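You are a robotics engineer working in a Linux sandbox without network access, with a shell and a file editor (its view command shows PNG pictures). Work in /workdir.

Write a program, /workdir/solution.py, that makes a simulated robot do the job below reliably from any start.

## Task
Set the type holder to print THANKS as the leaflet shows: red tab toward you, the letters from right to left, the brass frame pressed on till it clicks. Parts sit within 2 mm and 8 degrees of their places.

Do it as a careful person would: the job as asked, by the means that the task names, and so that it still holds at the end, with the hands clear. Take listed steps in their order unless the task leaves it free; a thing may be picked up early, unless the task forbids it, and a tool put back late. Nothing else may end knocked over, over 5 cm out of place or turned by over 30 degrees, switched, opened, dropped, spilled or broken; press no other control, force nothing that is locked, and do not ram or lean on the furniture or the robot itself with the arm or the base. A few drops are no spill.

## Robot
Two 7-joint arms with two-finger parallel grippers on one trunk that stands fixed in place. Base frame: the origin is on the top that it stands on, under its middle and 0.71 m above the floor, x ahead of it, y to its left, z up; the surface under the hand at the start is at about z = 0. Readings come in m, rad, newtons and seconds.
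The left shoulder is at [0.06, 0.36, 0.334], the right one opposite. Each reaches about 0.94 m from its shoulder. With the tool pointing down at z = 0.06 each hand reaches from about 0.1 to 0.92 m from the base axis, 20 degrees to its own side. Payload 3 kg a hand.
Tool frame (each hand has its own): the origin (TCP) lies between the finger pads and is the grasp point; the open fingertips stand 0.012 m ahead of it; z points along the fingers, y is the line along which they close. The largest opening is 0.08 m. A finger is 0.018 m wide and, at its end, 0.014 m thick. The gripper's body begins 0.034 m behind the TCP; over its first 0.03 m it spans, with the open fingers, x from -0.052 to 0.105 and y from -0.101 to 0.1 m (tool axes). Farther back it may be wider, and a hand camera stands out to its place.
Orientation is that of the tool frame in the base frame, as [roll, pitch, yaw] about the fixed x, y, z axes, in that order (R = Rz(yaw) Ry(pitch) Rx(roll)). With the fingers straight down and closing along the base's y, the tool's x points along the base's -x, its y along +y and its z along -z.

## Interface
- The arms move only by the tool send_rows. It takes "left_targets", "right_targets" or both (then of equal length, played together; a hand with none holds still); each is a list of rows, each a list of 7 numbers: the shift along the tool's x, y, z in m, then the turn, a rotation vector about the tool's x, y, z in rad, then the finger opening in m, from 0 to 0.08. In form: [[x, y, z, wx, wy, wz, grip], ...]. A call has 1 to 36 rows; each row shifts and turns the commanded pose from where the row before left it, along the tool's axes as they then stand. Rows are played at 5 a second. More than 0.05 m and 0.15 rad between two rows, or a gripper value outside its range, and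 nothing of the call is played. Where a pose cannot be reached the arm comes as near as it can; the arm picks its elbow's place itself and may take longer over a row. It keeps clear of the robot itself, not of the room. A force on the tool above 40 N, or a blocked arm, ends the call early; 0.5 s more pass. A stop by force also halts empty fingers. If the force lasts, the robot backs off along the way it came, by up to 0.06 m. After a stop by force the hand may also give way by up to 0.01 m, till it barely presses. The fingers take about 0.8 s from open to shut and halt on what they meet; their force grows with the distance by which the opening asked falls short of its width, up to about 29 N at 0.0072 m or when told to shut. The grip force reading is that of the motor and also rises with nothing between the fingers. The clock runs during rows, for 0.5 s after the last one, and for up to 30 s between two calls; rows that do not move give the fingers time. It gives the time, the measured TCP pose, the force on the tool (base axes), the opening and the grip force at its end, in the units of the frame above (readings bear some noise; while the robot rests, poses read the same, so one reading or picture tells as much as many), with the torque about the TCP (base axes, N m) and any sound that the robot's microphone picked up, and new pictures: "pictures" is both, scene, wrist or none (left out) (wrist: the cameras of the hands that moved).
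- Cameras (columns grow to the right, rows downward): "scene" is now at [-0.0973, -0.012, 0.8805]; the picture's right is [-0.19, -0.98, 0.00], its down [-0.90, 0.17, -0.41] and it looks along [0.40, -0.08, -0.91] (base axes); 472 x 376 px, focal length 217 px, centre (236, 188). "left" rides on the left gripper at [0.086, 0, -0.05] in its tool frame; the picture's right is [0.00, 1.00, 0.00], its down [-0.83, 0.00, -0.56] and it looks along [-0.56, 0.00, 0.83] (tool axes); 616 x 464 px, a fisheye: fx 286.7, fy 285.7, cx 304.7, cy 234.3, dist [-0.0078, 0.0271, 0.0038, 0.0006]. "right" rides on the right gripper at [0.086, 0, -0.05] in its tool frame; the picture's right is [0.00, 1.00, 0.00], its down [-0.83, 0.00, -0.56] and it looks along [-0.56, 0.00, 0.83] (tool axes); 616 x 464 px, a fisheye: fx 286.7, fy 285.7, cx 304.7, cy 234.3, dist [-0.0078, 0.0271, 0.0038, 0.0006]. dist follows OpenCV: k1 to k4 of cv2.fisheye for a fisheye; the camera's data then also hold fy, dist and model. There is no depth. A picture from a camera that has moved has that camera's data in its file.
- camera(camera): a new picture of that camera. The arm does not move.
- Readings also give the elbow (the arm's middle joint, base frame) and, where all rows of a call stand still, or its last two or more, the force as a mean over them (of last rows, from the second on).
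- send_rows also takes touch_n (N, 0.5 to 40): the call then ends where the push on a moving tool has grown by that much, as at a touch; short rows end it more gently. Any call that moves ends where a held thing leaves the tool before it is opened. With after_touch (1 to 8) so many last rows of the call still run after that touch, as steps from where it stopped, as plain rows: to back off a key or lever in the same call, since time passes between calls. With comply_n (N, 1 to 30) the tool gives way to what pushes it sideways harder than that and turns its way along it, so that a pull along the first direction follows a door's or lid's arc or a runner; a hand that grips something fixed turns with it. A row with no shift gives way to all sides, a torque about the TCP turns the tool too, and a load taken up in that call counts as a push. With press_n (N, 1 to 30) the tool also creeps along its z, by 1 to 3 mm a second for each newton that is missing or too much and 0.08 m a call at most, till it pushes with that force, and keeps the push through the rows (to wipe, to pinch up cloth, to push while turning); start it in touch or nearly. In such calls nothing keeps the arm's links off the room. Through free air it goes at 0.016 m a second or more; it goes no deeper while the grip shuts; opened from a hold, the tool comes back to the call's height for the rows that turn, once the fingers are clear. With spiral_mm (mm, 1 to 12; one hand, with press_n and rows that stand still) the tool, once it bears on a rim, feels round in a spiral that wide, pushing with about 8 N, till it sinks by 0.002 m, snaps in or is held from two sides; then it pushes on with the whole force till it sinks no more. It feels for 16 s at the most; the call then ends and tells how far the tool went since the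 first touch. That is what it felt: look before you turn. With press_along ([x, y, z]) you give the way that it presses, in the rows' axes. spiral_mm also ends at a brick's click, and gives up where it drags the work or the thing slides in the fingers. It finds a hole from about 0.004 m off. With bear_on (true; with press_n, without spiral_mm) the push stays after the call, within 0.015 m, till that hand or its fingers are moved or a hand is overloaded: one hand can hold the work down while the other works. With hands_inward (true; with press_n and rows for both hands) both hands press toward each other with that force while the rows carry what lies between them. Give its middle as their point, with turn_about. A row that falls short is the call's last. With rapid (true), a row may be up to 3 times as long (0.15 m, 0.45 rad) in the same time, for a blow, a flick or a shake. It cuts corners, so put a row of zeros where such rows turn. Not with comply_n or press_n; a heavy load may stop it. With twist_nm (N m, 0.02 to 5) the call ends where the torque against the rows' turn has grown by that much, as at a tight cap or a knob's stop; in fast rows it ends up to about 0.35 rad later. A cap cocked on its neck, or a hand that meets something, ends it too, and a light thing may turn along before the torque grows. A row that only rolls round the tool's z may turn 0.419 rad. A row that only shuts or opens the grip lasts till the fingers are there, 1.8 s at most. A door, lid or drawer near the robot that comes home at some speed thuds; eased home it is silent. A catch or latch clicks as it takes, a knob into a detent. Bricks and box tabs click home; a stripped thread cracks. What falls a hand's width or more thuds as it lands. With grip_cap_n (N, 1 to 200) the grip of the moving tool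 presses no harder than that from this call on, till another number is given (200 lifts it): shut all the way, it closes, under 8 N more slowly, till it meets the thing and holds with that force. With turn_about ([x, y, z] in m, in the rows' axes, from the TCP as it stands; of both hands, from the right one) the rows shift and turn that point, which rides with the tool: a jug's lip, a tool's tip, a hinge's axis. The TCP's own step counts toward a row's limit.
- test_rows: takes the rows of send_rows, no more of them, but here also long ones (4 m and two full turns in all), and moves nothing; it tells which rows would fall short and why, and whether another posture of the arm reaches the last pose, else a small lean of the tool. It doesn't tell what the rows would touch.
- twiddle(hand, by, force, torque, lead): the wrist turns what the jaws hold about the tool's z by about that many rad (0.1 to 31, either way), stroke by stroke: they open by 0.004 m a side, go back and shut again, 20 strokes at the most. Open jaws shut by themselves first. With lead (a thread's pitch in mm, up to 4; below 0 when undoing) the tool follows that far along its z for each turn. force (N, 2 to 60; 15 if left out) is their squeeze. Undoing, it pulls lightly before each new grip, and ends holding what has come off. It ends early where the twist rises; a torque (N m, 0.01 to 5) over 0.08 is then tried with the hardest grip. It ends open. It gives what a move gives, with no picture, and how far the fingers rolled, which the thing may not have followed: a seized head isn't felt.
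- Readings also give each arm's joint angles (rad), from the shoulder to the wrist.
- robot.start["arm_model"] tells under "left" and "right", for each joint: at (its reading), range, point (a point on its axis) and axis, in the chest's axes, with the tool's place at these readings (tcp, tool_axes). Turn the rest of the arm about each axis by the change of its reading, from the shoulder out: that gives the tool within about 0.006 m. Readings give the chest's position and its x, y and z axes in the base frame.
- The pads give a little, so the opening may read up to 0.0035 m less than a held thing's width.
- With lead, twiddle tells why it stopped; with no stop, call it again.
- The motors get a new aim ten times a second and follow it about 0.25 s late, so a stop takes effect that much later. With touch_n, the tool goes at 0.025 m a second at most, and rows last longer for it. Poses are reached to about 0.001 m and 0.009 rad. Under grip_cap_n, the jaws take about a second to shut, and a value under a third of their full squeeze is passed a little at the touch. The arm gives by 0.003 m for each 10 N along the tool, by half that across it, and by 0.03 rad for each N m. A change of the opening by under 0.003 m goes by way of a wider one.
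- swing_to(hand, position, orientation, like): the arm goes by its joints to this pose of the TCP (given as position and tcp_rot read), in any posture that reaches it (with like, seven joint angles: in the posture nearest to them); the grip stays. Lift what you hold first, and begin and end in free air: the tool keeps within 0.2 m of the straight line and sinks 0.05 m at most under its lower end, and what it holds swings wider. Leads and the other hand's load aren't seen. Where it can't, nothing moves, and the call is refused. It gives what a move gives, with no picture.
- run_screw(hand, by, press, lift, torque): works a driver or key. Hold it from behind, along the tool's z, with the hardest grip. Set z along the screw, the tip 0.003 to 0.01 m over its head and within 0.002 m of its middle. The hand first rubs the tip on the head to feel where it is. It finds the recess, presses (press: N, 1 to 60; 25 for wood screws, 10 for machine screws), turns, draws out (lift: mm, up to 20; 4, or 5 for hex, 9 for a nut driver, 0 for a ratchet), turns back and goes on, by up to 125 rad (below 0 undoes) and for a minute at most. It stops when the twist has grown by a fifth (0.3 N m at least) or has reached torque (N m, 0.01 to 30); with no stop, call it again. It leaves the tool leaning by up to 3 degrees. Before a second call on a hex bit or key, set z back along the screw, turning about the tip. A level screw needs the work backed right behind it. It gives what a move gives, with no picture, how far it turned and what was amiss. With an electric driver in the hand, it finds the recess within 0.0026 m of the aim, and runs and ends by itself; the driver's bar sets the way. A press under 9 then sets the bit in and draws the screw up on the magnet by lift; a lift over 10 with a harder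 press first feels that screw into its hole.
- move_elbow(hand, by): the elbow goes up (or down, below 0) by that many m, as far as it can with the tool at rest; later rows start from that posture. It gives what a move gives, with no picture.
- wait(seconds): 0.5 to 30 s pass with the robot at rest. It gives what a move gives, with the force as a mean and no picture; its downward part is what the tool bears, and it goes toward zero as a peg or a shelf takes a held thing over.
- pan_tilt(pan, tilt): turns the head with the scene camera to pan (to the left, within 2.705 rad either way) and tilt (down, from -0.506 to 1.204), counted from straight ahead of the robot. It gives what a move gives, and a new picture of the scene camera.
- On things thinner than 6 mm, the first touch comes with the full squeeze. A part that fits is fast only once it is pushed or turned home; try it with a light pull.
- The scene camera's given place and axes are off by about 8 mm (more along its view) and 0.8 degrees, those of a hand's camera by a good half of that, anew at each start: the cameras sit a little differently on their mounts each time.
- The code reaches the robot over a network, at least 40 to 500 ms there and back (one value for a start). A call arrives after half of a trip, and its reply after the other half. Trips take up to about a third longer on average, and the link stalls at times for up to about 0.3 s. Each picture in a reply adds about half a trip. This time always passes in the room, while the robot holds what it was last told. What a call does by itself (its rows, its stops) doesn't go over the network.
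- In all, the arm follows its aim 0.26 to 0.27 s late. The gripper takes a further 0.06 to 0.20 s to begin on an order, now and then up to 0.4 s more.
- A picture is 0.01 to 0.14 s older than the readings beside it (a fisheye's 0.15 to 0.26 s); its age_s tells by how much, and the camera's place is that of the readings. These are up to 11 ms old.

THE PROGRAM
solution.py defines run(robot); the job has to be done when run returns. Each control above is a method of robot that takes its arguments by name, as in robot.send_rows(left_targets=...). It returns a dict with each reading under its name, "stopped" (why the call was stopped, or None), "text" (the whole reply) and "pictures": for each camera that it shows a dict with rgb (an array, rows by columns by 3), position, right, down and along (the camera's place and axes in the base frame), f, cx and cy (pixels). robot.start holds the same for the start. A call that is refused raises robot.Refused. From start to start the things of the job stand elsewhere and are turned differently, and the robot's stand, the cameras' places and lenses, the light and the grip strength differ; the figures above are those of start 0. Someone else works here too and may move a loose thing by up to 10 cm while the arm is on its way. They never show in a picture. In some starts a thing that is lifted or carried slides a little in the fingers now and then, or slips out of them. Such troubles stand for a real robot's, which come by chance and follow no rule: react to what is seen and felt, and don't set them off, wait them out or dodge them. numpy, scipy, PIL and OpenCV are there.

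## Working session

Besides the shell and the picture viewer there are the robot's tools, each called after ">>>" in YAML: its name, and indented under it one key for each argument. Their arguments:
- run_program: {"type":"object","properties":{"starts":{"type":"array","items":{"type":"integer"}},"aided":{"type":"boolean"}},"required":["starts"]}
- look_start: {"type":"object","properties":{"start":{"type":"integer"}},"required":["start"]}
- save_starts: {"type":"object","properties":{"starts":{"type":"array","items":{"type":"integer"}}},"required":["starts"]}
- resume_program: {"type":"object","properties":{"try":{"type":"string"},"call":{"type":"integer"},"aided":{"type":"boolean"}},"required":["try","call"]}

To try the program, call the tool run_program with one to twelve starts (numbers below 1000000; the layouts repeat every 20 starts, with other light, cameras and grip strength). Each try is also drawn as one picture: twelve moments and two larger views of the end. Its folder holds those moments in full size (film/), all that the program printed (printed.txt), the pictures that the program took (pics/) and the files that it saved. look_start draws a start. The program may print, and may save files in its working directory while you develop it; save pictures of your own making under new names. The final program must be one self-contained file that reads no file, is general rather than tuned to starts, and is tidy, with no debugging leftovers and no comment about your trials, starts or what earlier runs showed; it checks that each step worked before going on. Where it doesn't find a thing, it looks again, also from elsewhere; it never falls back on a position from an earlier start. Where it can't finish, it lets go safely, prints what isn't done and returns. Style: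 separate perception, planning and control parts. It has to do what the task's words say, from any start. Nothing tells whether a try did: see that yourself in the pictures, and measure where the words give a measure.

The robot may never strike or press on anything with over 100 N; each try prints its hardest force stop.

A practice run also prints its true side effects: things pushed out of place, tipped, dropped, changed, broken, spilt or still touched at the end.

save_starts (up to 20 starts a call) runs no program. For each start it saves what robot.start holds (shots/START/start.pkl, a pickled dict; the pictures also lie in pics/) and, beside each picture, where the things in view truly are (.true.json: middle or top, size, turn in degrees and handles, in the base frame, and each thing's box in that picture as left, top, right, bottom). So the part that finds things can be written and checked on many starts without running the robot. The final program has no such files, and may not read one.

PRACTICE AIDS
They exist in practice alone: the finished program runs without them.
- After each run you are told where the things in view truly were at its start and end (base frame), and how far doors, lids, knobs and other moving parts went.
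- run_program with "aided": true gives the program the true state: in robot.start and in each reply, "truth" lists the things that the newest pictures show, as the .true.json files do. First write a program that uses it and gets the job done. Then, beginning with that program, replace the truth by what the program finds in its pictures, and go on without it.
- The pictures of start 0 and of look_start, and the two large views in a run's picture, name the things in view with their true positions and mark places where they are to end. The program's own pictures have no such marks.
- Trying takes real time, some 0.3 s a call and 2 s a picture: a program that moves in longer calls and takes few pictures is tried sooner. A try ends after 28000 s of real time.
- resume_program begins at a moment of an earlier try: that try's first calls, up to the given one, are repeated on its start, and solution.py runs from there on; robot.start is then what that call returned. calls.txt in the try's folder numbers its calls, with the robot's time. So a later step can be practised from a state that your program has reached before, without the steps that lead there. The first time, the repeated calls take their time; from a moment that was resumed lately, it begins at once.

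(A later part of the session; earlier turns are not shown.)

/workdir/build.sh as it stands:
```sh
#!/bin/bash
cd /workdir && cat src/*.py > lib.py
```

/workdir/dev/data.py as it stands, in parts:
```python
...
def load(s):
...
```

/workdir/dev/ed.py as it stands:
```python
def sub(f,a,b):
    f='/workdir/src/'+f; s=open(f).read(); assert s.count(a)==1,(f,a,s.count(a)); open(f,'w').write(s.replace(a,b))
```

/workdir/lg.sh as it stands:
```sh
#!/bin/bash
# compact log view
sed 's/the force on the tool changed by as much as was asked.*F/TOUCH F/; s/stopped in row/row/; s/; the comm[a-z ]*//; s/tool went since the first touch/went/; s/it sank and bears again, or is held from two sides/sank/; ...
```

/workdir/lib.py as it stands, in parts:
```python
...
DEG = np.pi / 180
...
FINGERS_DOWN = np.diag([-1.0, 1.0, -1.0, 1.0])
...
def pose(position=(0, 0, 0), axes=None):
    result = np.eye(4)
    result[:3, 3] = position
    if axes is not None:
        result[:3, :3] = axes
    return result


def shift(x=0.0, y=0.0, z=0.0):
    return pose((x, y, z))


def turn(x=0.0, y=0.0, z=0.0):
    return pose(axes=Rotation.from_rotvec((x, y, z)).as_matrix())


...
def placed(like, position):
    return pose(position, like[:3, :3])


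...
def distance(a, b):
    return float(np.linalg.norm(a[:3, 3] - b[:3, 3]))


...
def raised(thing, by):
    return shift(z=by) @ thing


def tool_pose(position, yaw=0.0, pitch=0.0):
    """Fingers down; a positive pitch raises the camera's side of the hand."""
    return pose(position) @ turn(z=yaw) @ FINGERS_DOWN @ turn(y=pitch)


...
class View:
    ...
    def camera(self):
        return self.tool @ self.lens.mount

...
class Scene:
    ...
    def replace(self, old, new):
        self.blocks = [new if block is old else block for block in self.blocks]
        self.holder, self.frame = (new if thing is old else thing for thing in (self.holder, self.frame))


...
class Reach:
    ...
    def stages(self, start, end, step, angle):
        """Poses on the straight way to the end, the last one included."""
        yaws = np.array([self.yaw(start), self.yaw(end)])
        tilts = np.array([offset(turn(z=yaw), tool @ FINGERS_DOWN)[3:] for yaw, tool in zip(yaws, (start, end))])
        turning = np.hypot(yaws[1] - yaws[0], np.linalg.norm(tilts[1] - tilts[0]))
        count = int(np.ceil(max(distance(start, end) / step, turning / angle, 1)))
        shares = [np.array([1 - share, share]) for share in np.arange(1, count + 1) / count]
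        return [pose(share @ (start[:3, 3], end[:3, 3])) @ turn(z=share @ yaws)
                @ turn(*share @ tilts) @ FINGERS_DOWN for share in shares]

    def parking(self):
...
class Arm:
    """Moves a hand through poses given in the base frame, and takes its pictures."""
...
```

```bash
cd /workdir; ./lg.sh 021_start24 260 | grep -E "SCENE|PLAN|TROUBLE|END|test:|out of reach|FAILED" | awk '{k=$0; sub(/^\[[0-9]+ [0-9]+s\]/,"",k); if(c[k]++<1) print}' | head -50; echo; ./lg.sh 021_start39 220 | tail -75
```

```text
[55 98s] SCENE filled set() holder [253.4,-45.6,33.9] -90.6 frame [157.2,-41.6,26.2] None@458,2,10t90 S@346,144,17t29 H@476,39,12t0 T@471,-96,12t0 E@334,-16,24t0 L@396,-77,24t0 N@356,-156,24t0 K@231,84,24t0
[56 98s] PLAN block T tilt0 left c0.8 w20/32 y19p-5>y-181p-5 SEAT
[76 170s] PLAN block H tilt0 right c1.7 w20/32 y11p-10>y89p-10 SEAT
[98 219s]   test: left hand would fall short: row 2,3,4,5,6,7 (row 2: joint 2,4 at its end (1 is at the shoulder); short by 0.06 m and 0.157 rad; another posture of the arm reaches t
[99 219s]   test: left hand would fall short: row 2,3,4,5,6 (row 2: joint 2,4 at its end (1 is at the shoulder); short by 0.06 m and 0.157 rad; another posture of the arm reaches the 
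[100 219s]   test: left hand would fall short: row 2,3,4,5,6,7,8,9 (row 2: the arm would meet the robot's body; short by 0.094 m and 0.244 rad; another posture of the arm reaches the
[101 219s]   test: left hand would fall short: row 2,3,4,5,6 (row 2: the arm would meet the robot's body; short by 0.094 m and 0.244 rad; another posture of the arm reaches the last pos
[102 219s]   test: right hand would fall short: row 2,3,4,5,6,7,8,9 (row 2: the arm would meet the robot's body; short by 0.026 m and 0.052 rad; another posture of the arm reaches th
[103 219s]   test: right hand would fall short: row 2,3,4,5,6 (row 2: the arm would meet the robot's body; short by 0.026 m and 0.052 rad; another posture of the arm reaches the last po
[104 219s]   test: right hand would fall short: row 2,3,4,5,6,7,8,9 (row 2: the arm would meet the robot's body; short by 0.065 m and 0.122 rad; another posture of the arm reaches th
[105 219s]   test: right hand would fall short: row 2,3,4,5,6 (row 2: the arm would meet the robot's body; short by 0.065 m and 0.122 rad; another posture of the arm reaches the last po
[106 219s]   test: left hand would fall short: row 4 (row 4: the arm would meet the robot's body; short by 0.147 m and 0.367 rad; another posture of the arm reaches the last pose)
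[108 219s]   test: right hand would fall short: row 3,4,5,6,7,8,9,10,11,12,13,14 (row 3: the arm would meet the robot's body; short by 0.077 m and 0.506 rad; another posture of t
[109 219s]   test: right hand would fall short: row 3,4,5,6,7,8 (row 3: the arm would meet the robot's body; short by 0.077 m and 0.506 rad; another posture of the arm reaches the last
[110 219s]   test: right hand would fall short: row 3,4,5,6,7,8,9,10,11,12,13,14 (row 3: the arm would meet the robot's body; short by 0.076 m and 0.489 rad; another posture of t
[111 219s]   test: right hand would fall short: row 3,4,5,6,7,8 (row 3: the arm would meet the robot's body; short by 0.076 m and 0.489 rad; another posture of the arm reaches the last
[112 219s]   test: right hand would fall short: row 2,3,4,5,6,7,8,9 (row 2: the arm would meet the robot's body; short by 0.087 m and 0.175 rad; another posture of the arm reaches th
[113 219s]   test: right hand would fall short: row 2,3,4,5,6 (row 2: the arm would meet the robot's body; short by 0.087 m and 0.175 rad; another posture of the arm reaches the last po
[114 219s] PLAN block K tilt0 right c0.0 w20/32 y80p-0>y90p0 lean0 rest0 at [332.2,-106.4]
[130 262s] PLAN block None tilt90 right c0.8 w26/38 y9p-0>y75p-0 lean0 rest90 at [408.1,-17.2]
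[151 305s] PLAN block A tilt90 left c1.8 w20/32 y-105p-20>y-195p54 lean16 rest0 at [363.9,58.3]
[168 341s] PLAN block A tilt0 left c0.6 w20/32 y-195p0>y-92p-0 SEAT
[187 384s] PLAN block N tilt0 left c0.6 w20/32 y-41p0>y-92p0 SEAT
[206 417s] PLAN block K tilt0 left c0.6 w20/32 y-1p-0>y-91p0 SEAT
[226 456s] PLAN block S tilt29 right c0.7 w20/32 y128p0>y89p-0 SEAT
[248 496s]   test: left hand would fall short: row 2,3,4 (row 2: joint 2,4 at its end (1 is at the shoulder); short by 0.048 m and 0.122 rad; another posture of the arm reaches the last 
[252 496s]   test: right hand would fall short: row 2,3,4,5,6,7,8,9 (row 2: the arm would meet the robot's body; short by 0.028 m and 0.052 rad; another posture of the arm reaches th
[253 496s]   test: right hand would fall short: row 2,3,4,5,6 (row 2: the arm would meet the robot's body; short by 0.028 m and 0.052 rad; another posture of the arm reaches the last po
[254 496s]   test: left hand would fall short: row 2,3,4,5,6,7,8,9 (row 2: the arm would meet the robot's body; short by 0.097 m and 0.244 rad; another posture of the arm reaches the
[255 496s]   test: left hand would fall short: row 2,3,4,5,6 (row 2: the arm would meet the robot's body; short by 0.097 m and 0.244 rad; another posture of the arm reaches the last pos
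[256 496s]   test: left hand would fall short: row 4 (row 4: the arm would meet the robot's body; short by 0.154 m and 0.384 rad; another posture of the arm reaches the last pose)
[258 496s]   test: right hand would fall short: row 2,3,4,5,6,7,8,9 (row 2: the arm would meet the robot's body; short by 0.074 m and 0.14 rad; another posture of the arm reaches the
[259 496s]   test: right hand would fall short: row 2,3,4,5,6 (row 2: the arm would meet the robot's body; short by 0.074 m and 0.14 rad; another posture of the arm reaches the last pos
[260 496s]   test: left hand would fall short: row 2,3,4,5,6,7,8,9 (row 2: the arm would meet the robot's body; short by 0.055 m and 0.14 rad; another posture of the arm reaches the 
[261 496s]   test: left hand would fall short: row 2,3,4,5,6 (row 2: the arm would meet the robot's body; short by 0.055 m and 0.14 rad; another posture of the arm reaches the last pose
[262 496s]   test: right hand would fall short: row 4 (row 4: the arm would meet the robot's body; short by 0.102 m and 0.209 rad; another posture of the arm reaches the last pose)
[264 496s]   test: left hand would fall short: row 2,3,4,5,6,7,8,9 (row 2: the arm would meet the robot's body; short by 0.095 m and 0.244 rad; another posture of the arm reaches the
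[265 496s]   test: left hand would fall short: row 2,3,4,5,6 (row 2: the arm would meet the robot's body; short by 0.095 m and 0.244 rad; another posture of the arm reaches the last pos
[266 496s]   test: left hand would fall short: row 3,4 (row 3: joint 2,4 at its end (1 is at the shoulder); short by 0.161 m and 0.401 rad; another posture of the arm reaches the last pos
[268 496s]   test: right hand would fall short: row 2,3,4,5,6,7,8,9 (row 2: the arm would meet the robot's body; short by 0.089 m and 0.175 rad; another posture of the arm reaches th
[269 496s]   test: right hand would fall short: row 2,3,4,5,6 (row 2: the arm would meet the robot's body; short by 0.089 m and 0.175 rad; another posture of the arm reaches the last po
[270 496s]   test: right hand would fall short: row 3,4,5,6,7,8,9,10,11,12,13,14 (row 3: the arm would meet the robot's body; short by 0.074 m and 0.471 rad; another posture of t
[271 496s]   test: right hand would fall short: row 3,4,5,6,7,8 (row 3: the arm would meet the robot's body; short by 0.074 m and 0.471 rad; another posture of the arm reaches the last
[272 496s]   test: right hand would fall short: row 3,4,5,6,7,8,9,10,11,12,13,14 (row 3: the arm would meet the robot's body; short by 0.079 m and 0.506 rad; another posture of t
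[273 496s]   test: right hand would fall short: row 3,4,5,6,7,8 (row 3: the arm would meet the robot's body; short by 0.079 m and 0.506 rad; another posture of the arm reaches the last
[274 496s]   test: right hand would fall short: row 3,4,5,6,7,8,9,10,11,12,13,14 (row 3: the arm would meet the robot's body; short by 0.075 m and 0.471 rad; another posture of t
[275 496s]   test: right hand would fall short: row 3,4,5,6,7,8 (row 3: the arm would meet the robot's body; short by 0.075 m and 0.471 rad; another posture of the arm reaches the last
[276 496s]   test: right hand would fall short: row 2,3,4,5,6,7,8,9 (row 2: the arm would meet the robot's body; short by 0.085 m and 0.175 rad; another posture of the arm reaches th
[277 496s]   test: right hand would fall short: row 2,3,4,5,6 (row 2: the arm would meet the robot's body; short by 0.085 m and 0.175 rad; another posture of the arm reaches the last po
[278 496s]   test: right hand would fall short: row 3,4,5,6,7,8,9,10,11,12,13,14 (row 3: the arm would meet the robot's body; short by 0.077 m and 0.489 rad; another posture of t

[229 432s] SCENE filled {0,1,2,3,4,5} holder [290.7,1.5,33.9] -89.3 frame [214.5,-1.1,26.9] E@371,33,24t0 L@436,-25,24t0
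[230 432s]   test: left hand would fall short: row 3,4 (row 3: joint 2,4 at its end (1 is at the shoulder); short by 0.143 m and 0.314 rad; another posture of the arm reaches the last pos
[231 432s]   test: left hand would fall short: row 3,4 (row 3: joint 2,4 at its end (1 is at the shoulder); short by 0.143 m and 0.314 rad; another posture of the arm reaches the last pos
[232 432s]   test: right hand would fall short: row 4 (row 4: the arm would meet the robot's body; short by 0.118 m and 0.262 rad; another posture of the arm reaches the last pose)
[233 432s]   test: right hand would fall short: row 4 (row 4: the arm would meet the robot's body; short by 0.118 m and 0.262 rad; another posture of the arm reaches the last pose)
[234 432s]   test: left hand would fall short: row 2,3,4,5,6,7,8,9 (row 2: the arm would meet the robot's body; short by 0.015 m and 0.035 rad; another posture of the arm reaches the
[235 432s]   test: left hand would fall short: row 2,3,4,5,6 (row 2: the arm would meet the robot's body; short by 0.015 m and 0.035 rad; another posture of the arm reaches the last pos
[236 432s] PLAN frame None tilt1 left c1.9 w54/66 y-89p10>y-89p10 SEAT
[238 458s]   v28 again frame 0.85 [-0.5,-0.4,0] [0,0,0.1] truth brass fr [0,-0.5,-0.1] tilt 0
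[243 464s] TROUBLE the frame is not held as it should be
[274 522s] SCENE filled set() holder [289.9,-1.8,48.2] -89.1 frame [215.5,-0.6,27.0] E@371,33,24t0 L@436,-25,24t0
[275 522s] PLAN holder None tilt2 left c0.8 w48/60 y-89p0>y-90p0 lean0 rest0 at [302.5,-4.8]
[277 548s] TROUBLE the holder is not where it was
[277 548s]   v29 again holder FAILED truth type hol [3.5,-3.7,14.2] tilt 0
[306 603s] SCENE filled set() holder [291.9,-1.8,48.1] -89.4 frame [215.8,-0.7,27.3] E@371,33,24t0 L@436,-25,24t0
[307 603s] PLAN holder None tilt6 left c1.1 w48/60 y-89p0>y-90p0 lean0 rest0 at [296.8,-10.8]
[309 624s] TROUBLE the holder is not where it was
[309 624s]   v30 again holder FAILED truth type hol [4.8,-3.8,14.1] tilt 0
[338 678s] SCENE filled {0,1,2,3} holder [291.1,1.4,37.3] -89.4 frame [215.6,-0.7,27.2] E@371,33,24t0 L@436,-25,24t0 S@290,60,35t0
[339 678s] PLAN holder None tilt6 left c2.4 w48/60 y-89p1>y-90p0 lean0 rest0 at [297.6,-46.8]
[341 700s] TROUBLE the holder is not where it was
[341 700s]   v31 again holder FAILED truth type hol [4.0,-0.5,3.3] tilt 0
[371 755s] SCENE filled {0,1,2,3,4,5} holder [290.7,1.6,34.2] -89.4 frame [215.6,-0.7,27.1] E@371,33,24t0 L@436,-25,24t0
[372 755s]   test: left hand would fall short: row 4 (row 4: the arm would meet the robot's body; short by 0.092 m and 0.209 rad; another posture of the arm reaches the last pose)
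[373 755s]   test: left hand would fall short: row 4 (row 4: the arm would meet the robot's body; short by 0.092 m and 0.209 rad; another posture of the arm reaches the last pose)
[374 755s]   test: right hand would fall short: row 4 (row 4: the arm would meet the robot's body; short by 0.113 m and 0.244 rad; another posture of the arm reaches the last pose)
[375 755s]   test: right hand would fall short: row 4 (row 4: the arm would meet the robot's body; short by 0.113 m and 0.244 rad; another posture of the arm reaches the last pose)
[376 755s]   test: left hand would fall short: row 4 (row 4: the arm would meet the robot's body; short by 0.124 m and 0.262 rad; another posture of the arm reaches the last pose)
[377 755s]   test: left hand would fall short: row 4 (row 4: the arm would meet the robot's body; short by 0.124 m and 0.262 rad; another posture of the arm reaches the last pose)
[378 755s]   test: left hand would fall short: row 2,3,4,5,6,7,8,9 (row 2: the arm would meet the robot's body; short by 0.007 m and 0.017 rad; another posture of the arm reaches the
[379 755s]   test: left hand would fall short: row 2,3,4,5,6 (row 2: the arm would meet the robot's body; short by 0.007 m and 0.017 rad; another posture of the arm reaches the last pos
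[380 755s]   test: right hand would fall short: row 2,3,4,5,6,7,8,9 (row 2: the arm would meet the robot's body; short by 0.009 m and 0.017 rad; another posture of the arm reaches th
[381 755s]   test: right hand would fall short: row 2,3,4,5,6 (row 2: the arm would meet the robot's body; short by 0.009 m and 0.017 rad; another posture of the arm reaches the last po
[382 755s] PLAN frame None tilt1 right c1.8 w54/66 y91p10>y91p10 SEAT
[384 783s]   v32 again frame 0.85 [0.2,0.2,-0.2] [1.3,0.2,0] truth brass fr [-0.6,0.5,-0.1] tilt 0
[387 788s]   >> row 6 (right hand): TOUCH F [[0.6,0.1,0.6]]
[387 788s] TROUBLE the fingers met something beside the frame
[416 844s] SCENE filled {0,1,2,3,4,5} holder [290.8,1.6,34.2] -89.4 frame [215.6,-0.5,27.2] E@371,33,24t0 L@436,-25,24t0
[417 844s]   test: left hand would fall short: row 4 (row 4: the arm would meet the robot's body; short by 0.082 m and 0.192 rad; another posture of the arm reaches the last pose)
[418 844s]   test: left hand would fall short: row 4 (row 4: the arm would meet the robot's body; short by 0.082 m and 0.192 rad; another posture of the arm reaches the last pose)
[419 844s]   test: left hand would fall short: row 4 (row 4: the arm would meet the robot's body; short by 0.114 m and 0.244 rad; another posture of the arm reaches the last pose)
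[420 844s]   test: left hand would fall short: row 4 (row 4: the arm would meet the robot's body; short by 0.114 m and 0.244 rad; another posture of the arm reaches the last pose)
[421 844s]   test: right hand would fall short: row 4 (row 4: the arm would meet the robot's body; short by 0.11 m and 0.244 rad; another posture of the arm reaches the last pose)
[422 844s]   test: right hand would fall short: row 4 (row 4: the arm would meet the robot's body; short by 0.11 m and 0.244 rad; another posture of the arm reaches the last pose)
[423 844s]   test: right hand would fall short: row 3,4,5,6,7,8,9 (row 3: the arm would meet the robot's body; short by 0.167 m and 0.401 rad; another posture of the arm reaches the l
[424 844s]   test: right hand would fall short: row 3,4,5,6 (row 3: the arm would meet the robot's body; short by 0.167 m and 0.401 rad; another posture of the arm reaches the last pose)
[425 844s]   test: left hand would fall short: row 3,4,5,6,7 (row 3: the arm would meet the robot's body; short by 0.163 m and 0.384 rad; another posture of the arm reaches the last pos
[426 844s]   test: left hand would fall short: row 3,4,5,6 (row 3: the arm would meet the robot's body; short by 0.163 m and 0.384 rad; another posture of the arm reaches the last pose)
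[427 844s]   test: left hand would fall short: row 2,3,4,5,6,7,8,9 (row 2: the arm would meet the robot's body; short by 0.049 m and 0.122 rad; another posture of the arm reaches the
[428 844s]   test: left hand would fall short: row 2,3,4,5,6 (row 2: the arm would meet the robot's body; short by 0.049 m and 0.122 rad; another posture of the arm reaches the last pos
[429 844s] PLAN frame None tilt0 right c2.6 w54/66 y91p10>y91p10 SEAT
[431 866s]   v33 again frame 0.91 [0.2,0.1,0] [0,0,0] truth brass fr [-0.5,-0.3,0.1] tilt 0
[438 875s]   >> row 2 (right hand): the held thing left the toolF [[0.1,0.4,1.0]]
[438 875s] TROUBLE the frame is not held as it should be
[469 934s] SCENE filled {0,1,2,3,4,5} holder [290.7,1.7,33.8] -89.4 frame [217.5,-6.8,26.7] E@371,33,24t0 L@436,-25,24t0
[470 934s]   test: left hand would fall short: row 4 (row 4: the arm would meet the robot's body; short by 0.098 m and 0.209 rad; another posture of the arm reaches the last pose)
[471 934s]   test: left hand would fall short: row 4 (row 4: the arm would meet the robot's body; short by 0.098 m and 0.209 rad; another posture of the arm reaches the last pose)
[472 934s]   test: left hand would fall short: row 2,3,4,5,6,7,8,9 (row 2: the arm would meet the robot's body; short by 0.047 m and 0.105 rad; another posture of the arm reaches the
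[473 934s]   test: left hand would fall short: row 2,3,4,5,6 (row 2: the arm would meet the robot's body; short by 0.047 m and 0.105 rad; another posture of the arm reaches the last pos
[474 934s]   test: left hand would fall short: row 4 (row 4: the arm would meet the robot's body; short by 0.114 m and 0.244 rad; another posture of the arm reaches the last pose)
[475 934s]   test: left hand would fall short: row 4 (row 4: the arm would meet the robot's body; short by 0.114 m and 0.244 rad; another posture of the arm reaches the last pose)
[476 934s]   test: right hand would fall short: row 3,4,5,6,7,8,9 (row 3: the arm would meet the robot's body; short by 0.172 m and 0.419 rad; another posture of the arm reaches the l
[477 934s]   test: right hand would fall short: row 3,4,5,6 (row 3: the arm would meet the robot's body; short by 0.172 m and 0.419 rad; another posture of the arm reaches the last pose)
[478 934s]   test: right hand would fall short: row 2,3,4,5,6,7,8,9 (row 2: the arm would meet the robot's body; short by 0.048 m and 0.122 rad; another posture of the arm reaches th
[479 934s]   test: right hand would fall short: row 2,3,4,5,6 (row 2: the arm would meet the robot's body; short by 0.048 m and 0.122 rad; another posture of the arm reaches the last po
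[480 934s] PLAN frame None tilt1 right c2.7 w54/59 y93p10>y91p10 SEAT
[482 955s]   v34 again frame 0.94 [0,-0.3,0] [0,0,0.1] truth brass fr [-0.2,0.3,-0.3] tilt 0
[490 964s]   v35 held 0.87 [-0.2,0.1,0.4] [0,0.6,0.1] gap 53.5 truth brass fr [0.2,0.5,0.2] tilt 1
[490 964s]   v36 again holder 0.88 [0,0.3,0] [0,0,0.1] truth type hol [4.9,-0.3,-0.2] tilt 0
[496 974s]   >> the right went: [-0.0001,-0.0002,-0.0006] | heard: snap | row 4 (right hand): sankF [[-0.4,0,-0.2]]
[496 974s]   pressed [-0.3,0,0.5] True
[499 978s]   v37 again frame 0.84 [0.4,-0.2,0] [0,0,0] truth brass fr [0.1,0.1,-0.7] tilt 0
[499 978s]   frame_is_on True [-0.4,0.2,0] [0,0,180.0]
[499 978s]   frame_is_on True [-0.4,0.2,0] [0,0,180.0]
[502 988s] END real 1090 s
```

View /workdir/runs/021_start24/film.png

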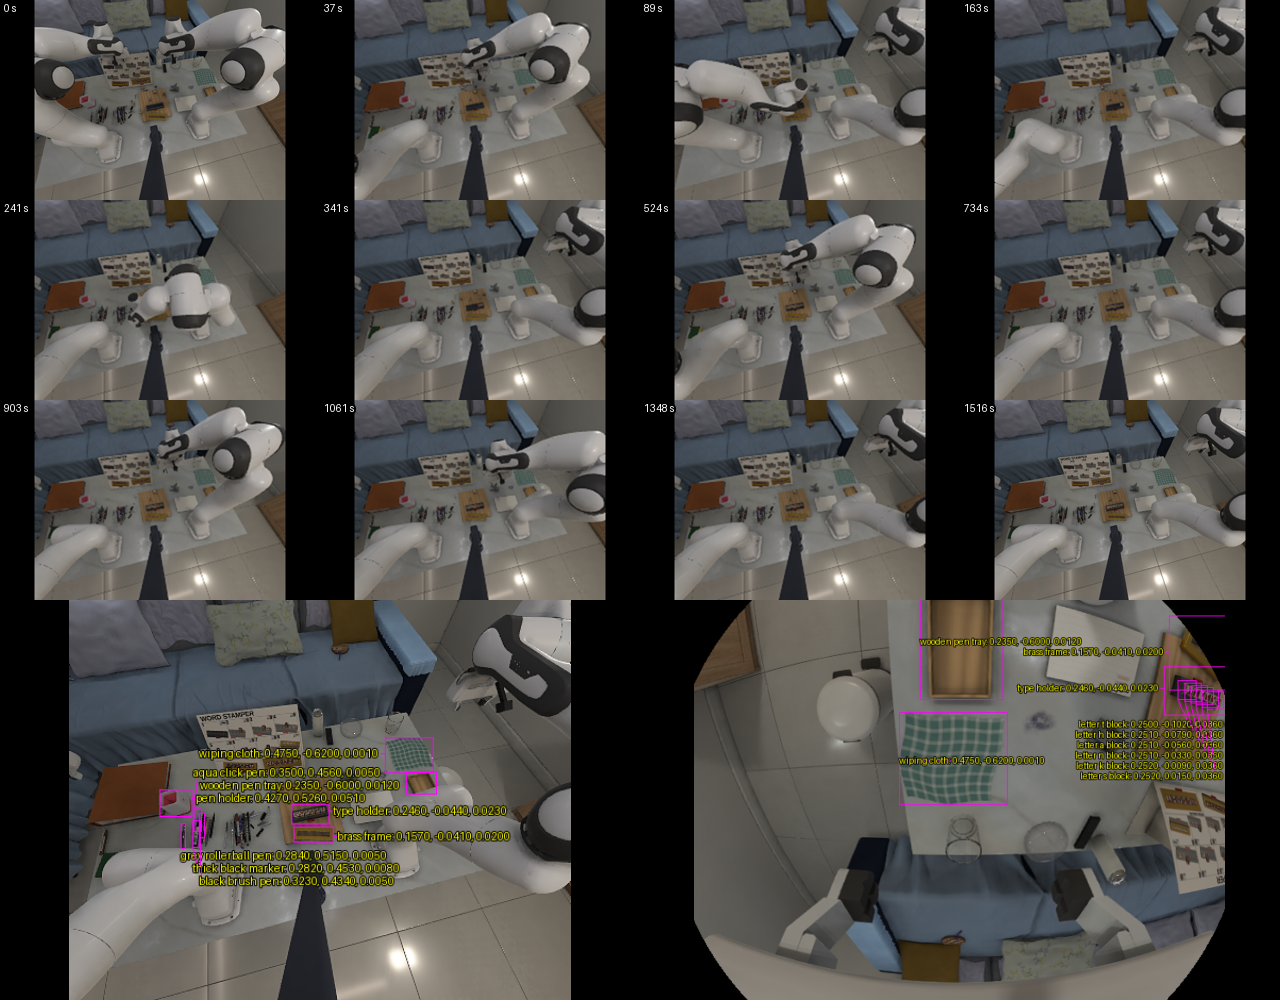

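```bash
cd /workdir && grep -h "PLAN frame" runs/01[678]_*/log.txt runs/021_*/log.txt | cut -c1-100; for r in runs/021_*; do echo $r $(grep -c "test:" $r/log.txt); done; sed -n 244,256p runs/021_start24/calls.txt | cut -c1-700; python - <<'E'
import pickle,numpy as np
np.set_printoptions(precision=3,suppress=True,linewidth=200)
s=pickle.load(open('/workdir/shots/4/start.pkl','rb'))
print(s.keys())
for k,v in s['arm_model']['right'].items(): print(k,np.array(v))
E
ls dev
```

```text
[354 633s] PLAN frame None tilt1 left c1.8 w54/66 y-86p0>y-85p0 SEAT
[356 655s] PLAN frame None tilt1 right c1.3 w54/66 y90p-0>y90p-0 SEAT
[329 587s] PLAN frame None tilt1 right c0.9 w54/66 y90p-0>y90p0 SEAT
[771 1461s] PLAN frame None tilt1 left c1.8 w54/66 y-88p-0>y-88p0 SEAT
[410 908s] PLAN frame None tilt0 left c0.9 w54/66 y1p-0>y-87p0 SEAT
[399 760s] PLAN frame None tilt1 left c1.6 w54/66 y-93p0>y-93p0 SEAT
[246 427s] PLAN frame None tilt1 right c1.7 w54/66 y88p0>y88p-0 SEAT
[301 492s] PLAN frame None tilt12 right c1.6 w54/66 y86p-6>y90p-10 SEAT
[332 758s] PLAN frame None tilt0 right c1.3 w54/66 y90p0>y89p0 SEAT
[256 601s] PLAN frame None tilt1 right c3.5 w54/66 y90p-10>y90p-10 lean0 rest0 at [238.3, 61.9]
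[450 1044s] PLAN frame None tilt1 right c1.0 w54/66 y90p-0>y90p-0 SEAT
[235 466s] PLAN frame None tilt1 right c1.1 w54/66 y99p-0>y94p-0 SEAT
[231 464s] PLAN frame None tilt1 right c1.4 w54/66 y90p-0>y88p-0 SEAT
[423 910s] PLAN frame None tilt1 right c1.3 w54/66 y90p0>y90p-0 SEAT
[269 479s] PLAN frame None tilt1 left c2.0 w54/66 y-91p10>y-91p10 SEAT
[283 513s] PLAN frame None tilt0 left c2.9 w54/59 y-90p5>y-90p5 SEAT
[251 488s] PLAN frame None tilt0 right c1.4 w54/66 y88p0>y88p-0 SEAT
[299 613s] PLAN frame None tilt1 left c2.0 w54/59 y-90p0>y-90p-0 SEAT
[307 589s] PLAN frame None tilt1 right c1.3 w54/66 y90p-0>y90p-0 SEAT
[192 368s] PLAN frame None tilt1 right c1.3 w54/66 y91p-0>y91p-0 SEAT
[236 432s] PLAN frame None tilt1 left c1.9 w54/66 y-89p10>y-89p10 SEAT
[382 755s] PLAN frame None tilt1 right c1.8 w54/66 y91p10>y91p10 SEAT
[429 844s] PLAN frame None tilt0 right c2.6 w54/66 y91p10>y91p10 SEAT
[480 934s] PLAN frame None tilt1 right c2.7 w54/59 y93p10>y91p10 SEAT
runs/021_start24 674
runs/021_start26 6
runs/021_start27 0
runs/021_start28 8
runs/021_start30 4
runs/021_start34 3
runs/021_start35 0
runs/021_start38 0
runs/021_start39 38
244 487.2 s send_rows
245 490.2 s send_rows
246 493.8 s send_rows
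247 495.5 s swing_to
248 495.7 s test_rows
249 496.0 s test_rows
250 496.2 s test_rows
251 496.4 s test_rows
252 496.7 s test_rows
253 496.9 s test_rows
254 497.1 s test_rows
255 497.3 s test_rows
256 497.6 s test_rows
dict_keys(['stopped', 'text', 'time_s', 'left_position', 'left_tcp_rot', 'left_contact_force', 'left_torque', 'left_finger_gap', 'left_finger_force', 'left_joint angles', 'left_elbow', 'right_position', 'right_tcp_rot', 'right_contact_force', 'right_torque', 'right_finger_gap', 'right_finger_force', 'right_joint angles', 'right_elbow', 'chest position', 'chest axes', 'head pan, tilt', 'pictures', 'arm_model'])
at [ 0.247 -0.111  0.083  2.34   0.012  0.912  0.323]
range [[-2.862  2.862]
 [-1.728  1.728]
 [-2.862  2.862]
 [ 0.105  3.037]
 [-2.862  2.862]
 [-0.576  3.124]
 [-3.648  2.077]]
point [[ 0.06  -0.36   0.   ]
 [ 0.06  -0.36   0.   ]
 [ 0.026 -0.369  0.314]
 [ 0.104 -0.342  0.323]
 [ 0.439 -0.229  0.153]
 [ 0.439 -0.229  0.153]
 [ 0.523 -0.201  0.046]]
axis [[ 0.     0.     1.   ]
 [-0.245  0.97   0.   ]
 [-0.107 -0.027  0.994]
 [-0.324  0.946 -0.009]
 [ 0.75   0.251 -0.612]
 [-0.318  0.948  0.   ]
 [ 0.     0.    -1.   ]]
slides [False False False False False False False]
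tcp [ 0.523 -0.201 -0.053]
tool_axes [[-1.  0.  0.]
 [ 0.  1.  0.]
 [ 0.  0. -1.]]
ba0.py
base.py
col.py
data.py
dv.py
e1.py
e2.py
e3.py
e4.py
e5.py
ed.py
geo0.py
hook_dbg.py
hook_log.py
hook_survey.py
lt.py
lt2.py
par.sh
sol018.py
t1.py
t10.py
t11.py
t12.py
t13.py
t14.py
t2.py
t3.py
t4.py
t5.py
t6.py
t7.py
t8.py
t9.py
t9x.py
```

```bash
cd /workdir && cat > dev/x_reach.py <<'E'

def run(robot):
    import re
    arms=[Arm(robot,s) for s in ('right','left')]
    out=open('log.txt','w')
    for arm in arms:
        print(arm.side,np.round(arm.joints/DEG),arm.tool[:3,3],file=out)
        o=arm.reach.outward
        for yaw in (90,0,-90):
          for pitch in (-15,0,15):
            line=f'yaw {-o*yaw:4d} p{pitch:3d} '
            for y in (0.1,0.0,-0.05,-0.1):
                line+=f' y{o*y:+.2f}:'
                for x in (0.10,0.12,0.14,0.16,0.18,0.20,0.22):
                    t=tool_pose((x,o*y,0.022),-o*yaw*DEG,pitch*DEG)
                    via=placed(t,(0.40,o*0.22,0.25))
                    rows=arm.rows([via,raised(t,0.045),t],0.2,0.8); rows=[r for r in rows if any(r[:6])]
                    tx=robot.test_rows(**{arm.side+'_targets':rows})['text']
                    m=re.search(r'fall short: row ([\d, ]+) \((.*)',tx)
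                    if not m: line+='.'
                    else:
                        last=str(len(rows)) in m.group(1).replace(' ','').split(',')
                        c='b' if 'body' in tx else 'j'
                        line+=c.upper() if last else c
                        if x==0.14 and y==0 and pitch==0: print(len(rows),tx,file=out)
            print(line,file=out,flush=True)
E
cat lib.py dev/x_reach.py > solution.py
```

```text
(no output)
```

>>> resume_program:
  try: "021_start24"
  call: 55
  aided: true

```text
start 24: the program ran to its end; ended at 209 s after 504 calls; force stops 0; side effects: none; picture: runs/022_start24/film.png
truly, at the start (base frame, m): type holder middle [0.248, -0.045, 0.023], turned -91.0 degrees; letter t block middle [0.471, -0.096, 0.014], turned 110.0 degrees; letter h block middle [0.476, 0.039, 0.014], turned -168.0 degrees; letter a block middle [0.459, 0.002, 0.01], turned -87.0 degrees; letter n block middle [0.356, -0.156, 0.026], turned -41.0 degrees; letter k block middle [0.231, 0.084, 0.026], turned -11.0 degrees; letter s block middle [0.347, 0.145, 0.018], turned 128.0 degrees; brass frame middle [0.158, -0.042, 0.02], turned -105.0 degrees; stamp leaflet middle [0.617, 0.126, 0.133], turned -95.0 degrees; flask lid middle [0.717, -0.188, 0.147], turned -90.0 degrees; phone stand middle [0.402, -0.273, 0.037], turned -114.0 degrees; vacuum flask middle [0.717, -0.188, 0.073], turned -90.0 degrees; letter l block middle [0.396, -0.077, 0.026], turned -91.0 degrees; remote control middle [0.679, -0.242, 0.007], turned -99.0 degrees; olive gel pen cap middle [0.4, 0.114, 0.004], turned 81.0 degrees; frosted glass bowl middle [0.693, -0.37, 0.021], turned -90.0 degrees
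truly, at the end (base frame, m): type holder middle [0.248, -0.045, 0.023], turned -91.0 degrees; letter t block middle [0.471, -0.096, 0.014], turned 110.0 degrees; letter h block middle [0.476, 0.039, 0.014], turned -168.0 degrees; letter a block middle [0.459, 0.002, 0.01], turned -87.0 degrees; letter n block middle [0.356, -0.156, 0.026], turned -41.0 degrees; letter k block middle [0.231, 0.084, 0.026], turned -11.0 degrees; letter s block middle [0.347, 0.145, 0.018], turned 128.0 degrees; brass frame middle [0.158, -0.042, 0.02], turned -105.0 degrees; pen holder middle [0.427, 0.526, 0.051], turned -83.0 degrees; wooden pen tray middle [0.235, -0.6, 0.012], turned 0.0 degrees; grey rollerball pen middle [0.284, 0.515, 0.005], turned -92.0 degrees; aqua click pen middle [0.35, 0.456, 0.005], turned -104.0 degrees; wiping cloth middle [0.475, -0.62, 0.001], its own corners [[0.376, -0.512, 0.001], [0.365, -0.705, 0.003], [0.561, -0.719, 0.004], [0.573, -0.525, 0.003]], 100% lying open; thick black marker middle [0.282, 0.453, 0.008], turned -97.0 degrees; black brush pen middle [0.323, 0.434, 0.005], turned -98.0 degrees
```

```bash
cd /workdir && cut -c1-420 runs/022_start24/log.txt
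```

```text
right [ -0. -42. -31. 138. -21.  80. -21.] [ 0.3399 -0.5999  0.4201]
yaw   90 p-15  y-0.10:JJJj... y-0.00:BB..... y+0.05:BB..... y+0.10:BB.....
yaw   90 p  0  y-0.10:BB..... y-0.00:BB..... y+0.05:....... y+0.10:.......
yaw   90 p 15  y-0.10:....... y-0.00:BB..... y+0.05:....... y+0.10:.......
yaw    0 p-15  y-0.10:JJjJB.. y-0.00:JJB.... y+0.05:B...... y+0.10:BB.....
yaw    0 p  0  y-0.10:BB..... y-0.00:BB..... y+0.05:....... y+0.10:.......
yaw    0 p 15  y-0.10:....... y-0.00:B...... y+0.05:....... y+0.10:.......
yaw  -90 p-15  y-0.10:jjj.... y-0.00:BB..... y+0.05:....... y+0.10:.......
yaw  -90 p  0  y-0.10:JJJJB.. y-0.00:BB..... y+0.05:B...... y+0.10:.......
yaw  -90 p 15  y-0.10:JJJJJ.. y-0.00:BB..... y+0.05:BB..... y+0.10:.......
left [ -0. -42. -31. 138. -21.  80. -21.] [0.3403 0.6002 0.4202]
yaw  -90 p-15  y+0.10:JJJj... y+0.00:BB..... y-0.05:BB..... y-0.10:BB.....
yaw  -90 p  0  y+0.10:BB..... y+0.00:BB..... y-0.05:B...... y-0.10:.......
yaw  -90 p 15  y+0.10:....... y+0.00:BB..... y-0.05:....... y-0.10:.......
yaw    0 p-15  y+0.10:JJjJB.. y+0.00:JJB.... y-0.05:BBB.... y-0.10:BB.....
yaw    0 p  0  y+0.10:BB..... y+0.00:BB..... y-0.05:....... y-0.10:.......
yaw    0 p 15  y+0.10:....... y+0.00:B...... y-0.05:....... y-0.10:.......
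yaw   90 p-15  y+0.10:jjj.... y+0.00:BB..... y-0.05:....... y-0.10:.......
yaw   90 p  0  y+0.10:JJJJB.. y+0.00:BB..... y-0.05:B...... y-0.10:.......
yaw   90 p 15  y+0.10:JJJJJ.. y+0.00:BB..... y-0.05:BB..... y-0.10:.......
```

```bash
cd /workdir && python - <<'E'
import sys; sys.path.insert(0,'dev')
from ed import sub
sub('i_reach.py','''        """Poses on the straight way to the end, the last one included."""
''','''        """Poses on the way to the end, the last one included; the way bends round the shoulder."""
        ways = np.array([start[:3, 3], end[:3, 3]]) - self.shoulder
        radii, bearings = np.hypot(*ways.T[:2]), np.arctan2(ways[:, 1], ways[:, 0])
        length = np.linalg.norm([np.ptp(radii), np.ptp(bearings) * radii.max(), np.ptp(ways[:, 2])])
''')
sub('i_reach.py','max(distance(start, end) / step, turning','max(length / step, turning')
sub('i_reach.py','''        return [pose(share @ (start[:3, 3], end[:3, 3])) @ turn(z=share @ yaws)
                @ turn(*share @ tilts) @ FINGERS_DOWN for share in shares]
''','''        places = [pose(self.shoulder) @ turn(z=share @ bearings) @ shift(share @ radii, 0, share @ ways[:, 2])
                  for share in shares]
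        return [pose(place[:3, 3]) @ turn(z=share @ yaws) @ turn(*share @ tilts) @ FINGERS_DOWN
                for place, share in zip(places, shares)]
''')
E
./build.sh; sed -i 's/arm.rows(\[via,raised/arm.rows([raised/' dev/x_reach.py; cat lib.py dev/x_reach.py > solution.py; ./lg.sh 021_start38 250 | grep -B6 -A6 TROUBLE; ./lg.sh 021_start39 200 | grep -v test: | sed -n '/192 368s/,/229 432s/p';
```

```text
[219 416s]   pocket 4 ('K',(0.8))
[222 424s] PLAN block S tilt33 right c0.5 w20/32 y25p-7>y45p-32 lean8 rest0 at [439.5,-80.4]
[224 430s]   v29 again block 0.85 [0.6,-0.6,0.4] [0,-0.3,-0.2] truth letter s [0.4,0.8,0.7] tilt 32
[230 439s]   >> right hand out of reach,approached as far as the arm can: row 2 (row 2: joint 6 at its end (1 is at the shoulder); short by  F [[0.2,0.4,0]]
[231 440s]   >> move_elbow right hand out of reach,approached as far as the arm can: row 1 F []
[232 441s]   >> right hand out of reach,approached as far as the arm can: row 1 (row 1: joint 6 at its end (1 is at the shoulder); short by  F [[0.6,-0.2,0.1]]
[232 441s] TROUBLE the right hand did not get there (out of reach)
[236 447s]   >> row 13 (right hand): TOUCH F [[-0.2,0,-0.1]]
[267 500s] SCENE filled {0,1,2,3,4} holder [299.3,9.2,33.5] -90.0 frame [222.8,10.4,26.0] S@498,17,16t33 E@380,40,24t0 L@443,-20,24t0
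[268 500s] PLAN block S tilt33 right c0.6 w20/32 y26p-7>y15p-32 lean8 rest0 at [409.2,-94.9]
[270 526s]   v30 again block 0.59 [-0.6,0.8,0.5] [0.1,0,-1.0] truth letter s [1.1,0.6,0.1] tilt 33
[283 544s]   v31 again block 0.72 [-2.2,-0.2,0] [0,0,-0.4] truth letter s [1.5,1.1,-0.1] tilt 0
[287 556s] PLAN block S tilt0 right c0.6 w20/32 y105p0>y90p0 SEAT
[192 368s] PLAN frame None tilt1 right c1.3 w54/66 y91p-0>y91p-0 SEAT
[194 372s]   v27 again frame 0.90 [0.7,0.5,0] [0,0,0.1] truth brass fr [-0.1,0.3,-0.4] tilt 0
[199 379s] TROUBLE the frame is not held as it should be
[229 432s] SCENE filled {0,1,2,3,4,5} holder [290.7,1.5,33.9] -89.3 frame [214.5,-1.1,26.9] E@371,33,24t0 L@436,-25,24t0
```

>>> resume_program:
  try: "021_start24"
  call: 55
  aided: true

```text
start 24: the program ran to its end; ended at 209 s after 504 calls; force stops 0; side effects: none; picture: runs/023_start24/film.png
truly, at the start (base frame, m): type holder middle [0.248, -0.045, 0.023], turned -91.0 degrees; letter t block middle [0.471, -0.096, 0.014], turned 110.0 degrees; letter h block middle [0.476, 0.039, 0.014], turned -168.0 degrees; letter a block middle [0.459, 0.002, 0.01], turned -87.0 degrees; letter n block middle [0.356, -0.156, 0.026], turned -41.0 degrees; letter k block middle [0.231, 0.084, 0.026], turned -11.0 degrees; letter s block middle [0.347, 0.145, 0.018], turned 128.0 degrees; brass frame middle [0.158, -0.042, 0.02], turned -105.0 degrees; stamp leaflet middle [0.617, 0.126, 0.133], turned -95.0 degrees; flask lid middle [0.717, -0.188, 0.147], turned -90.0 degrees; phone stand middle [0.402, -0.273, 0.037], turned -114.0 degrees; vacuum flask middle [0.717, -0.188, 0.073], turned -90.0 degrees; letter l block middle [0.396, -0.077, 0.026], turned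 -91.0 degrees; remote control middle [0.679, -0.242, 0.007], turned -99.0 degrees; olive gel pen cap middle [0.4, 0.114, 0.004], turned 81.0 degrees; frosted glass bowl middle [0.693, -0.37, 0.021], turned -90.0 degrees
truly, at the end (base frame, m): type holder middle [0.248, -0.045, 0.023], turned -91.0 degrees; letter t block middle [0.471, -0.096, 0.014], turned 110.0 degrees; letter h block middle [0.476, 0.039, 0.014], turned -168.0 degrees; letter a block middle [0.459, 0.002, 0.01], turned -87.0 degrees; letter n block middle [0.356, -0.156, 0.026], turned -41.0 degrees; letter k block middle [0.231, 0.084, 0.026], turned -11.0 degrees; letter s block middle [0.347, 0.145, 0.018], turned 128.0 degrees; brass frame middle [0.158, -0.042, 0.02], turned -105.0 degrees; pen holder middle [0.427, 0.526, 0.051], turned -83.0 degrees; wooden pen tray middle [0.235, -0.6, 0.012], turned 0.0 degrees; grey rollerball pen middle [0.284, 0.515, 0.005], turned -92.0 degrees; olive gel pen middle [0.283, 0.479, 0.004], turned -94.0 degrees; aqua click pen middle [0.35, 0.456, 0.005], turned -104.0 degrees; wiping cloth middle [0.475, -0.62, 0.001], its own corners [[0.376, -0.512, 0.001], [0.365, -0.705, 0.003], [0.561, -0.719, 0.004], [0.573, -0.525, 0.003]], 100% lying open; thick black marker middle [0.282, 0.453, 0.008], turned -97.0 degrees; black brush pen middle [0.323, 0.434, 0.005], turned -98.0 degrees
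```

```bash
cd /workdir && cut -c1-320 runs/023_start24/log.txt
```

```text
right [ -0. -42. -31. 138. -21.  80. -21.] [ 0.3399 -0.5999  0.4201]
yaw   90 p-15  y-0.10:JJJj... y-0.00:BB..... y+0.05:BB..... y+0.10:.......
yaw   90 p  0  y-0.10:BB..... y-0.00:BB..... y+0.05:....... y+0.10:.......
yaw   90 p 15  y-0.10:....... y-0.00:BB..... y+0.05:....... y+0.10:.......
yaw    0 p-15  y-0.10:....... y-0.00:BBB.... y+0.05:....... y+0.10:BB.....
yaw    0 p  0  y-0.10:BB..... y-0.00:BB..... y+0.05:....... y+0.10:.......
yaw    0 p 15  y-0.10:....... y-0.00:B...... y+0.05:....... y+0.10:.......
yaw  -90 p-15  y-0.10:....... y-0.00:BB..... y+0.05:....... y+0.10:.......
yaw  -90 p  0  y-0.10:JBBBB.. y-0.00:BB..... y+0.05:B...... y+0.10:.......
yaw  -90 p 15  y-0.10:JJJJJBb y-0.00:BB..... y+0.05:BB..... y+0.10:.......
left [ -0. -42. -31. 138. -21.  80. -21.] [0.3403 0.6002 0.4202]
yaw  -90 p-15  y+0.10:JJJj... y+0.00:BB..... y-0.05:BB..... y-0.10:.......
yaw  -90 p  0  y+0.10:BB..... y+0.00:BB..... y-0.05:B...... y-0.10:.......
yaw  -90 p 15  y+0.10:....... y+0.00:BB..... y-0.05:....... y-0.10:.......
yaw    0 p-15  y+0.10:...BB.. y+0.00:BBB.... y-0.05:BBB.... y-0.10:BB.....
6 left hand would fall short: row 6 (row 6: the arm would meet the robot's body; short by 0.006 m and 0.0 rad; no clear posture reaches the last pose from here; it does with the tool turned by [-0.192, 0.192, 0.0] rad about the base axes)
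yaw    0 p  0  y+0.10:BB..... y+0.00:BBB.... y-0.05:....... y-0.10:.......
yaw    0 p 15  y+0.10:....... y+0.00:B...... y-0.05:....... y-0.10:.......
yaw   90 p-15  y+0.10:....... y+0.00:BB..... y-0.05:....... y-0.10:.......
yaw   90 p  0  y+0.10:JBBBB.. y+0.00:BB..... y-0.05:B...... y-0.10:.......
yaw   90 p 15  y+0.10:JJJJJJb y+0.00:BB..... y-0.05:BB..... y-0.10:.......
```

```bash
cd /workdir && sed -n 192,204p runs/021_start39/calls.txt; sed -n 236,246p runs/021_start39/calls.txt; ls runs/021_start39/pics | tail -130 | head -30; cat > solution.py <<'E'
import cv2
def run(robot):
    print(robot.start['text'][:900])
    r=robot.camera(camera='right'); cv2.imwrite('r.png',r['pictures']['right']['rgb'][...,::-1])
    r=robot.wait(seconds=1); print(r['right_finger_gap'],r['right_finger_force'])
E
```

```text
192 369.6 s test_rows
193 370.9 s send_rows
194 372.0 s send_rows
195 373.1 s send_rows
196 374.0 s send_rows
197 375.9 s send_rows
198 377.3 s send_rows
199 378.6 s send_rows
200 380.1 s send_rows
201 381.4 s send_rows
202 383.5 s send_rows
203 387.1 s send_rows
204 390.0 s send_rows
236 451.7 s test_rows
237 456.6 s send_rows
238 457.8 s send_rows
239 458.9 s send_rows
240 460.9 s send_rows
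241 461.8 s send_rows
242 463.1 s send_rows
243 464.4 s send_rows
244 466.0 s send_rows
245 467.3 s send_rows
246 469.4 s send_rows
300_right.json
300_right.png
306_left.json
306_left.png
308_left.json
308_left.png
310_left.json
310_left.png
312_left.json
312_left.png
314_left.json
314_left.png
320_left.json
320_left.png
326_right.json
326_right.png
328_right.json
328_right.png
330_right.json
330_right.png
332_right.json
332_right.png
334_right.json
334_right.png
340_left.json
340_left.png
342_left.json
342_left.png
344_left.json
344_left.png
```

>>> resume_program:
  try: "021_start39"
  call: 199
  aided: true

```text
start 39: the program ran to its end; ended at 381 s after 2 calls; force stops 0; side effects: none; picture: runs/024_start39/film.png
truly, at the start (base frame, m): type holder middle [0.287, 0.001, 0.023], turned -88.0 degrees; letter t block middle [0.273, -0.129, 0.026], turned 149.0 degrees; letter h block middle [0.518, -0.113, 0.014], turned 45.0 degrees; letter a block middle [0.402, -0.14, 0.014], turned -100.0 degrees; letter n block middle [0.27, 0.119, 0.026], turned -147.0 degrees; letter k block middle [0.522, 0.0, 0.014], turned -131.0 degrees; letter s block middle [0.408, 0.117, 0.026], turned -27.0 degrees; brass frame middle [0.216, -0.001, 0.02], turned -88.0 degrees; phone stand middle [0.452, -0.223, 0.037], turned -114.0 degrees; flask lid middle [0.767, -0.138, 0.147], turned -90.0 degrees; letter l block middle [0.436, -0.025, 0.026], turned -88.0 degrees; vacuum flask middle [0.767, -0.138, 0.073], turned -90.0 degrees; remote control middle [0.729, -0.192, 0.007], turned -99.0 degrees; stamp leaflet middle [0.667, 0.132, 0.133], turned -92.0 degrees; letter e block middle [0.372, 0.033, 0.026], turned -88.0 degrees; frosted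 glass bowl middle [0.743, -0.32, 0.021], turned -90.0 degrees
truly, at the end (base frame, m): type holder middle [0.286, 0.002, 0.023], turned -89.0 degrees; letter t block middle [0.292, -0.057, 0.036], turned -89.0 degrees; letter h block middle [0.292, -0.033, 0.036], turned 91.0 degrees; letter a block middle [0.291, -0.01, 0.036], turned -90.0 degrees; letter n block middle [0.291, 0.014, 0.036], turned 91.0 degrees; letter k block middle [0.29, 0.037, 0.036], turned -89.0 degrees; letter s block middle [0.29, 0.06, 0.036], turned -89.0 degrees; brass frame middle [0.215, -0.001, 0.02], turned -89.0 degrees; stamp work board middle [0.327, 0.002, 0.006], turned -89.0 degrees; letter e block middle [0.371, 0.033, 0.026], turned -89.0 degrees; letter l block middle [0.436, -0.025, 0.026], turned -89.0 degrees; rollerball cap middle [0.304, 0.208, 0.005], turned 12.0 degrees; frosted gel pen cap middle [0.369, 0.187, 0.004], turned -102.0 degrees; brush pen cap middle [0.271, 0.236, 0.005], turned -138.0 degrees; clipped twin-tip pen cap middle [0.313, 0.222, 0.005], turned -158.0 degrees; thick marker cap middle [0.342, 0.212, 0.007], turned -125.0 degrees
time_s: 378.6
left_position: [0.3378, 0.5983, 0.4199]
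left_tcp_rot: [-3.14, 0.003, -3.138]
left_contact_force: [-0.5, -0.1, 0.3]
left_torque: [-0.01, 0.0, 0.01]
left_finger_gap: 0.0797
left_finger_force: 0.1
left_joint angles: [0.086, -0.778, -0.604, 2.409, -0.414, 1.426, -0.305]
left_elbow: [-0.1068, 0.4214, 0.603]
right_position: [0.2167, -0.0008, 0.077]
right_tcp_rot: [-3.136, 0.002, -1.55]
right_contact_force: [0.9, 0.2, 0.1]
right_torque: [-0.04, -0.01, 0.02]
right_finger_gap: 0.046
right_finger_force: 0.1
right_joint angles: [0.614, 0.168, 0.476, 2.735, -0.314, 0.264, -0.204]
right_elbow: [0.1405, -0.2559, 0.6341]
right joints allow a turn about the tool's z of: [2.443, -4.014]
chest position: [0.0001, -0.0, 0.3341]
chest axes: [[1.0, 0.0, 0.0], [0.0, 1.0, 0.0], [0.0, 0.0, 1.0]]
head pan, tilt: [0.175, 1.133]
0.0453 0.1
```

```bash
cd /workdir && cat > solution.py <<'E'
import cv2
def run(robot):
    s=robot.start
    print({k:s[k] for k in ('right_position','right_tcp_rot','right_finger_gap','right_finger_force','right_contact_force')})
    r=robot.camera(camera='right'); cv2.imwrite('r.png',r['pictures']['right']['rgb'][...,::-1])
    for i in range(8):
        r=robot.send_rows(right_targets=[[0,0,-0.004,0,0,0,0.045]])
        print(r['right_position'],r['right_finger_gap'],r['right_finger_force'],r['right_contact_force'],r['right_torque'],r['stopped'])
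    r=robot.camera(camera='right'); cv2.imwrite('r2.png',r['pictures']['right']['rgb'][...,::-1])
E
```

```text
(no output)
```

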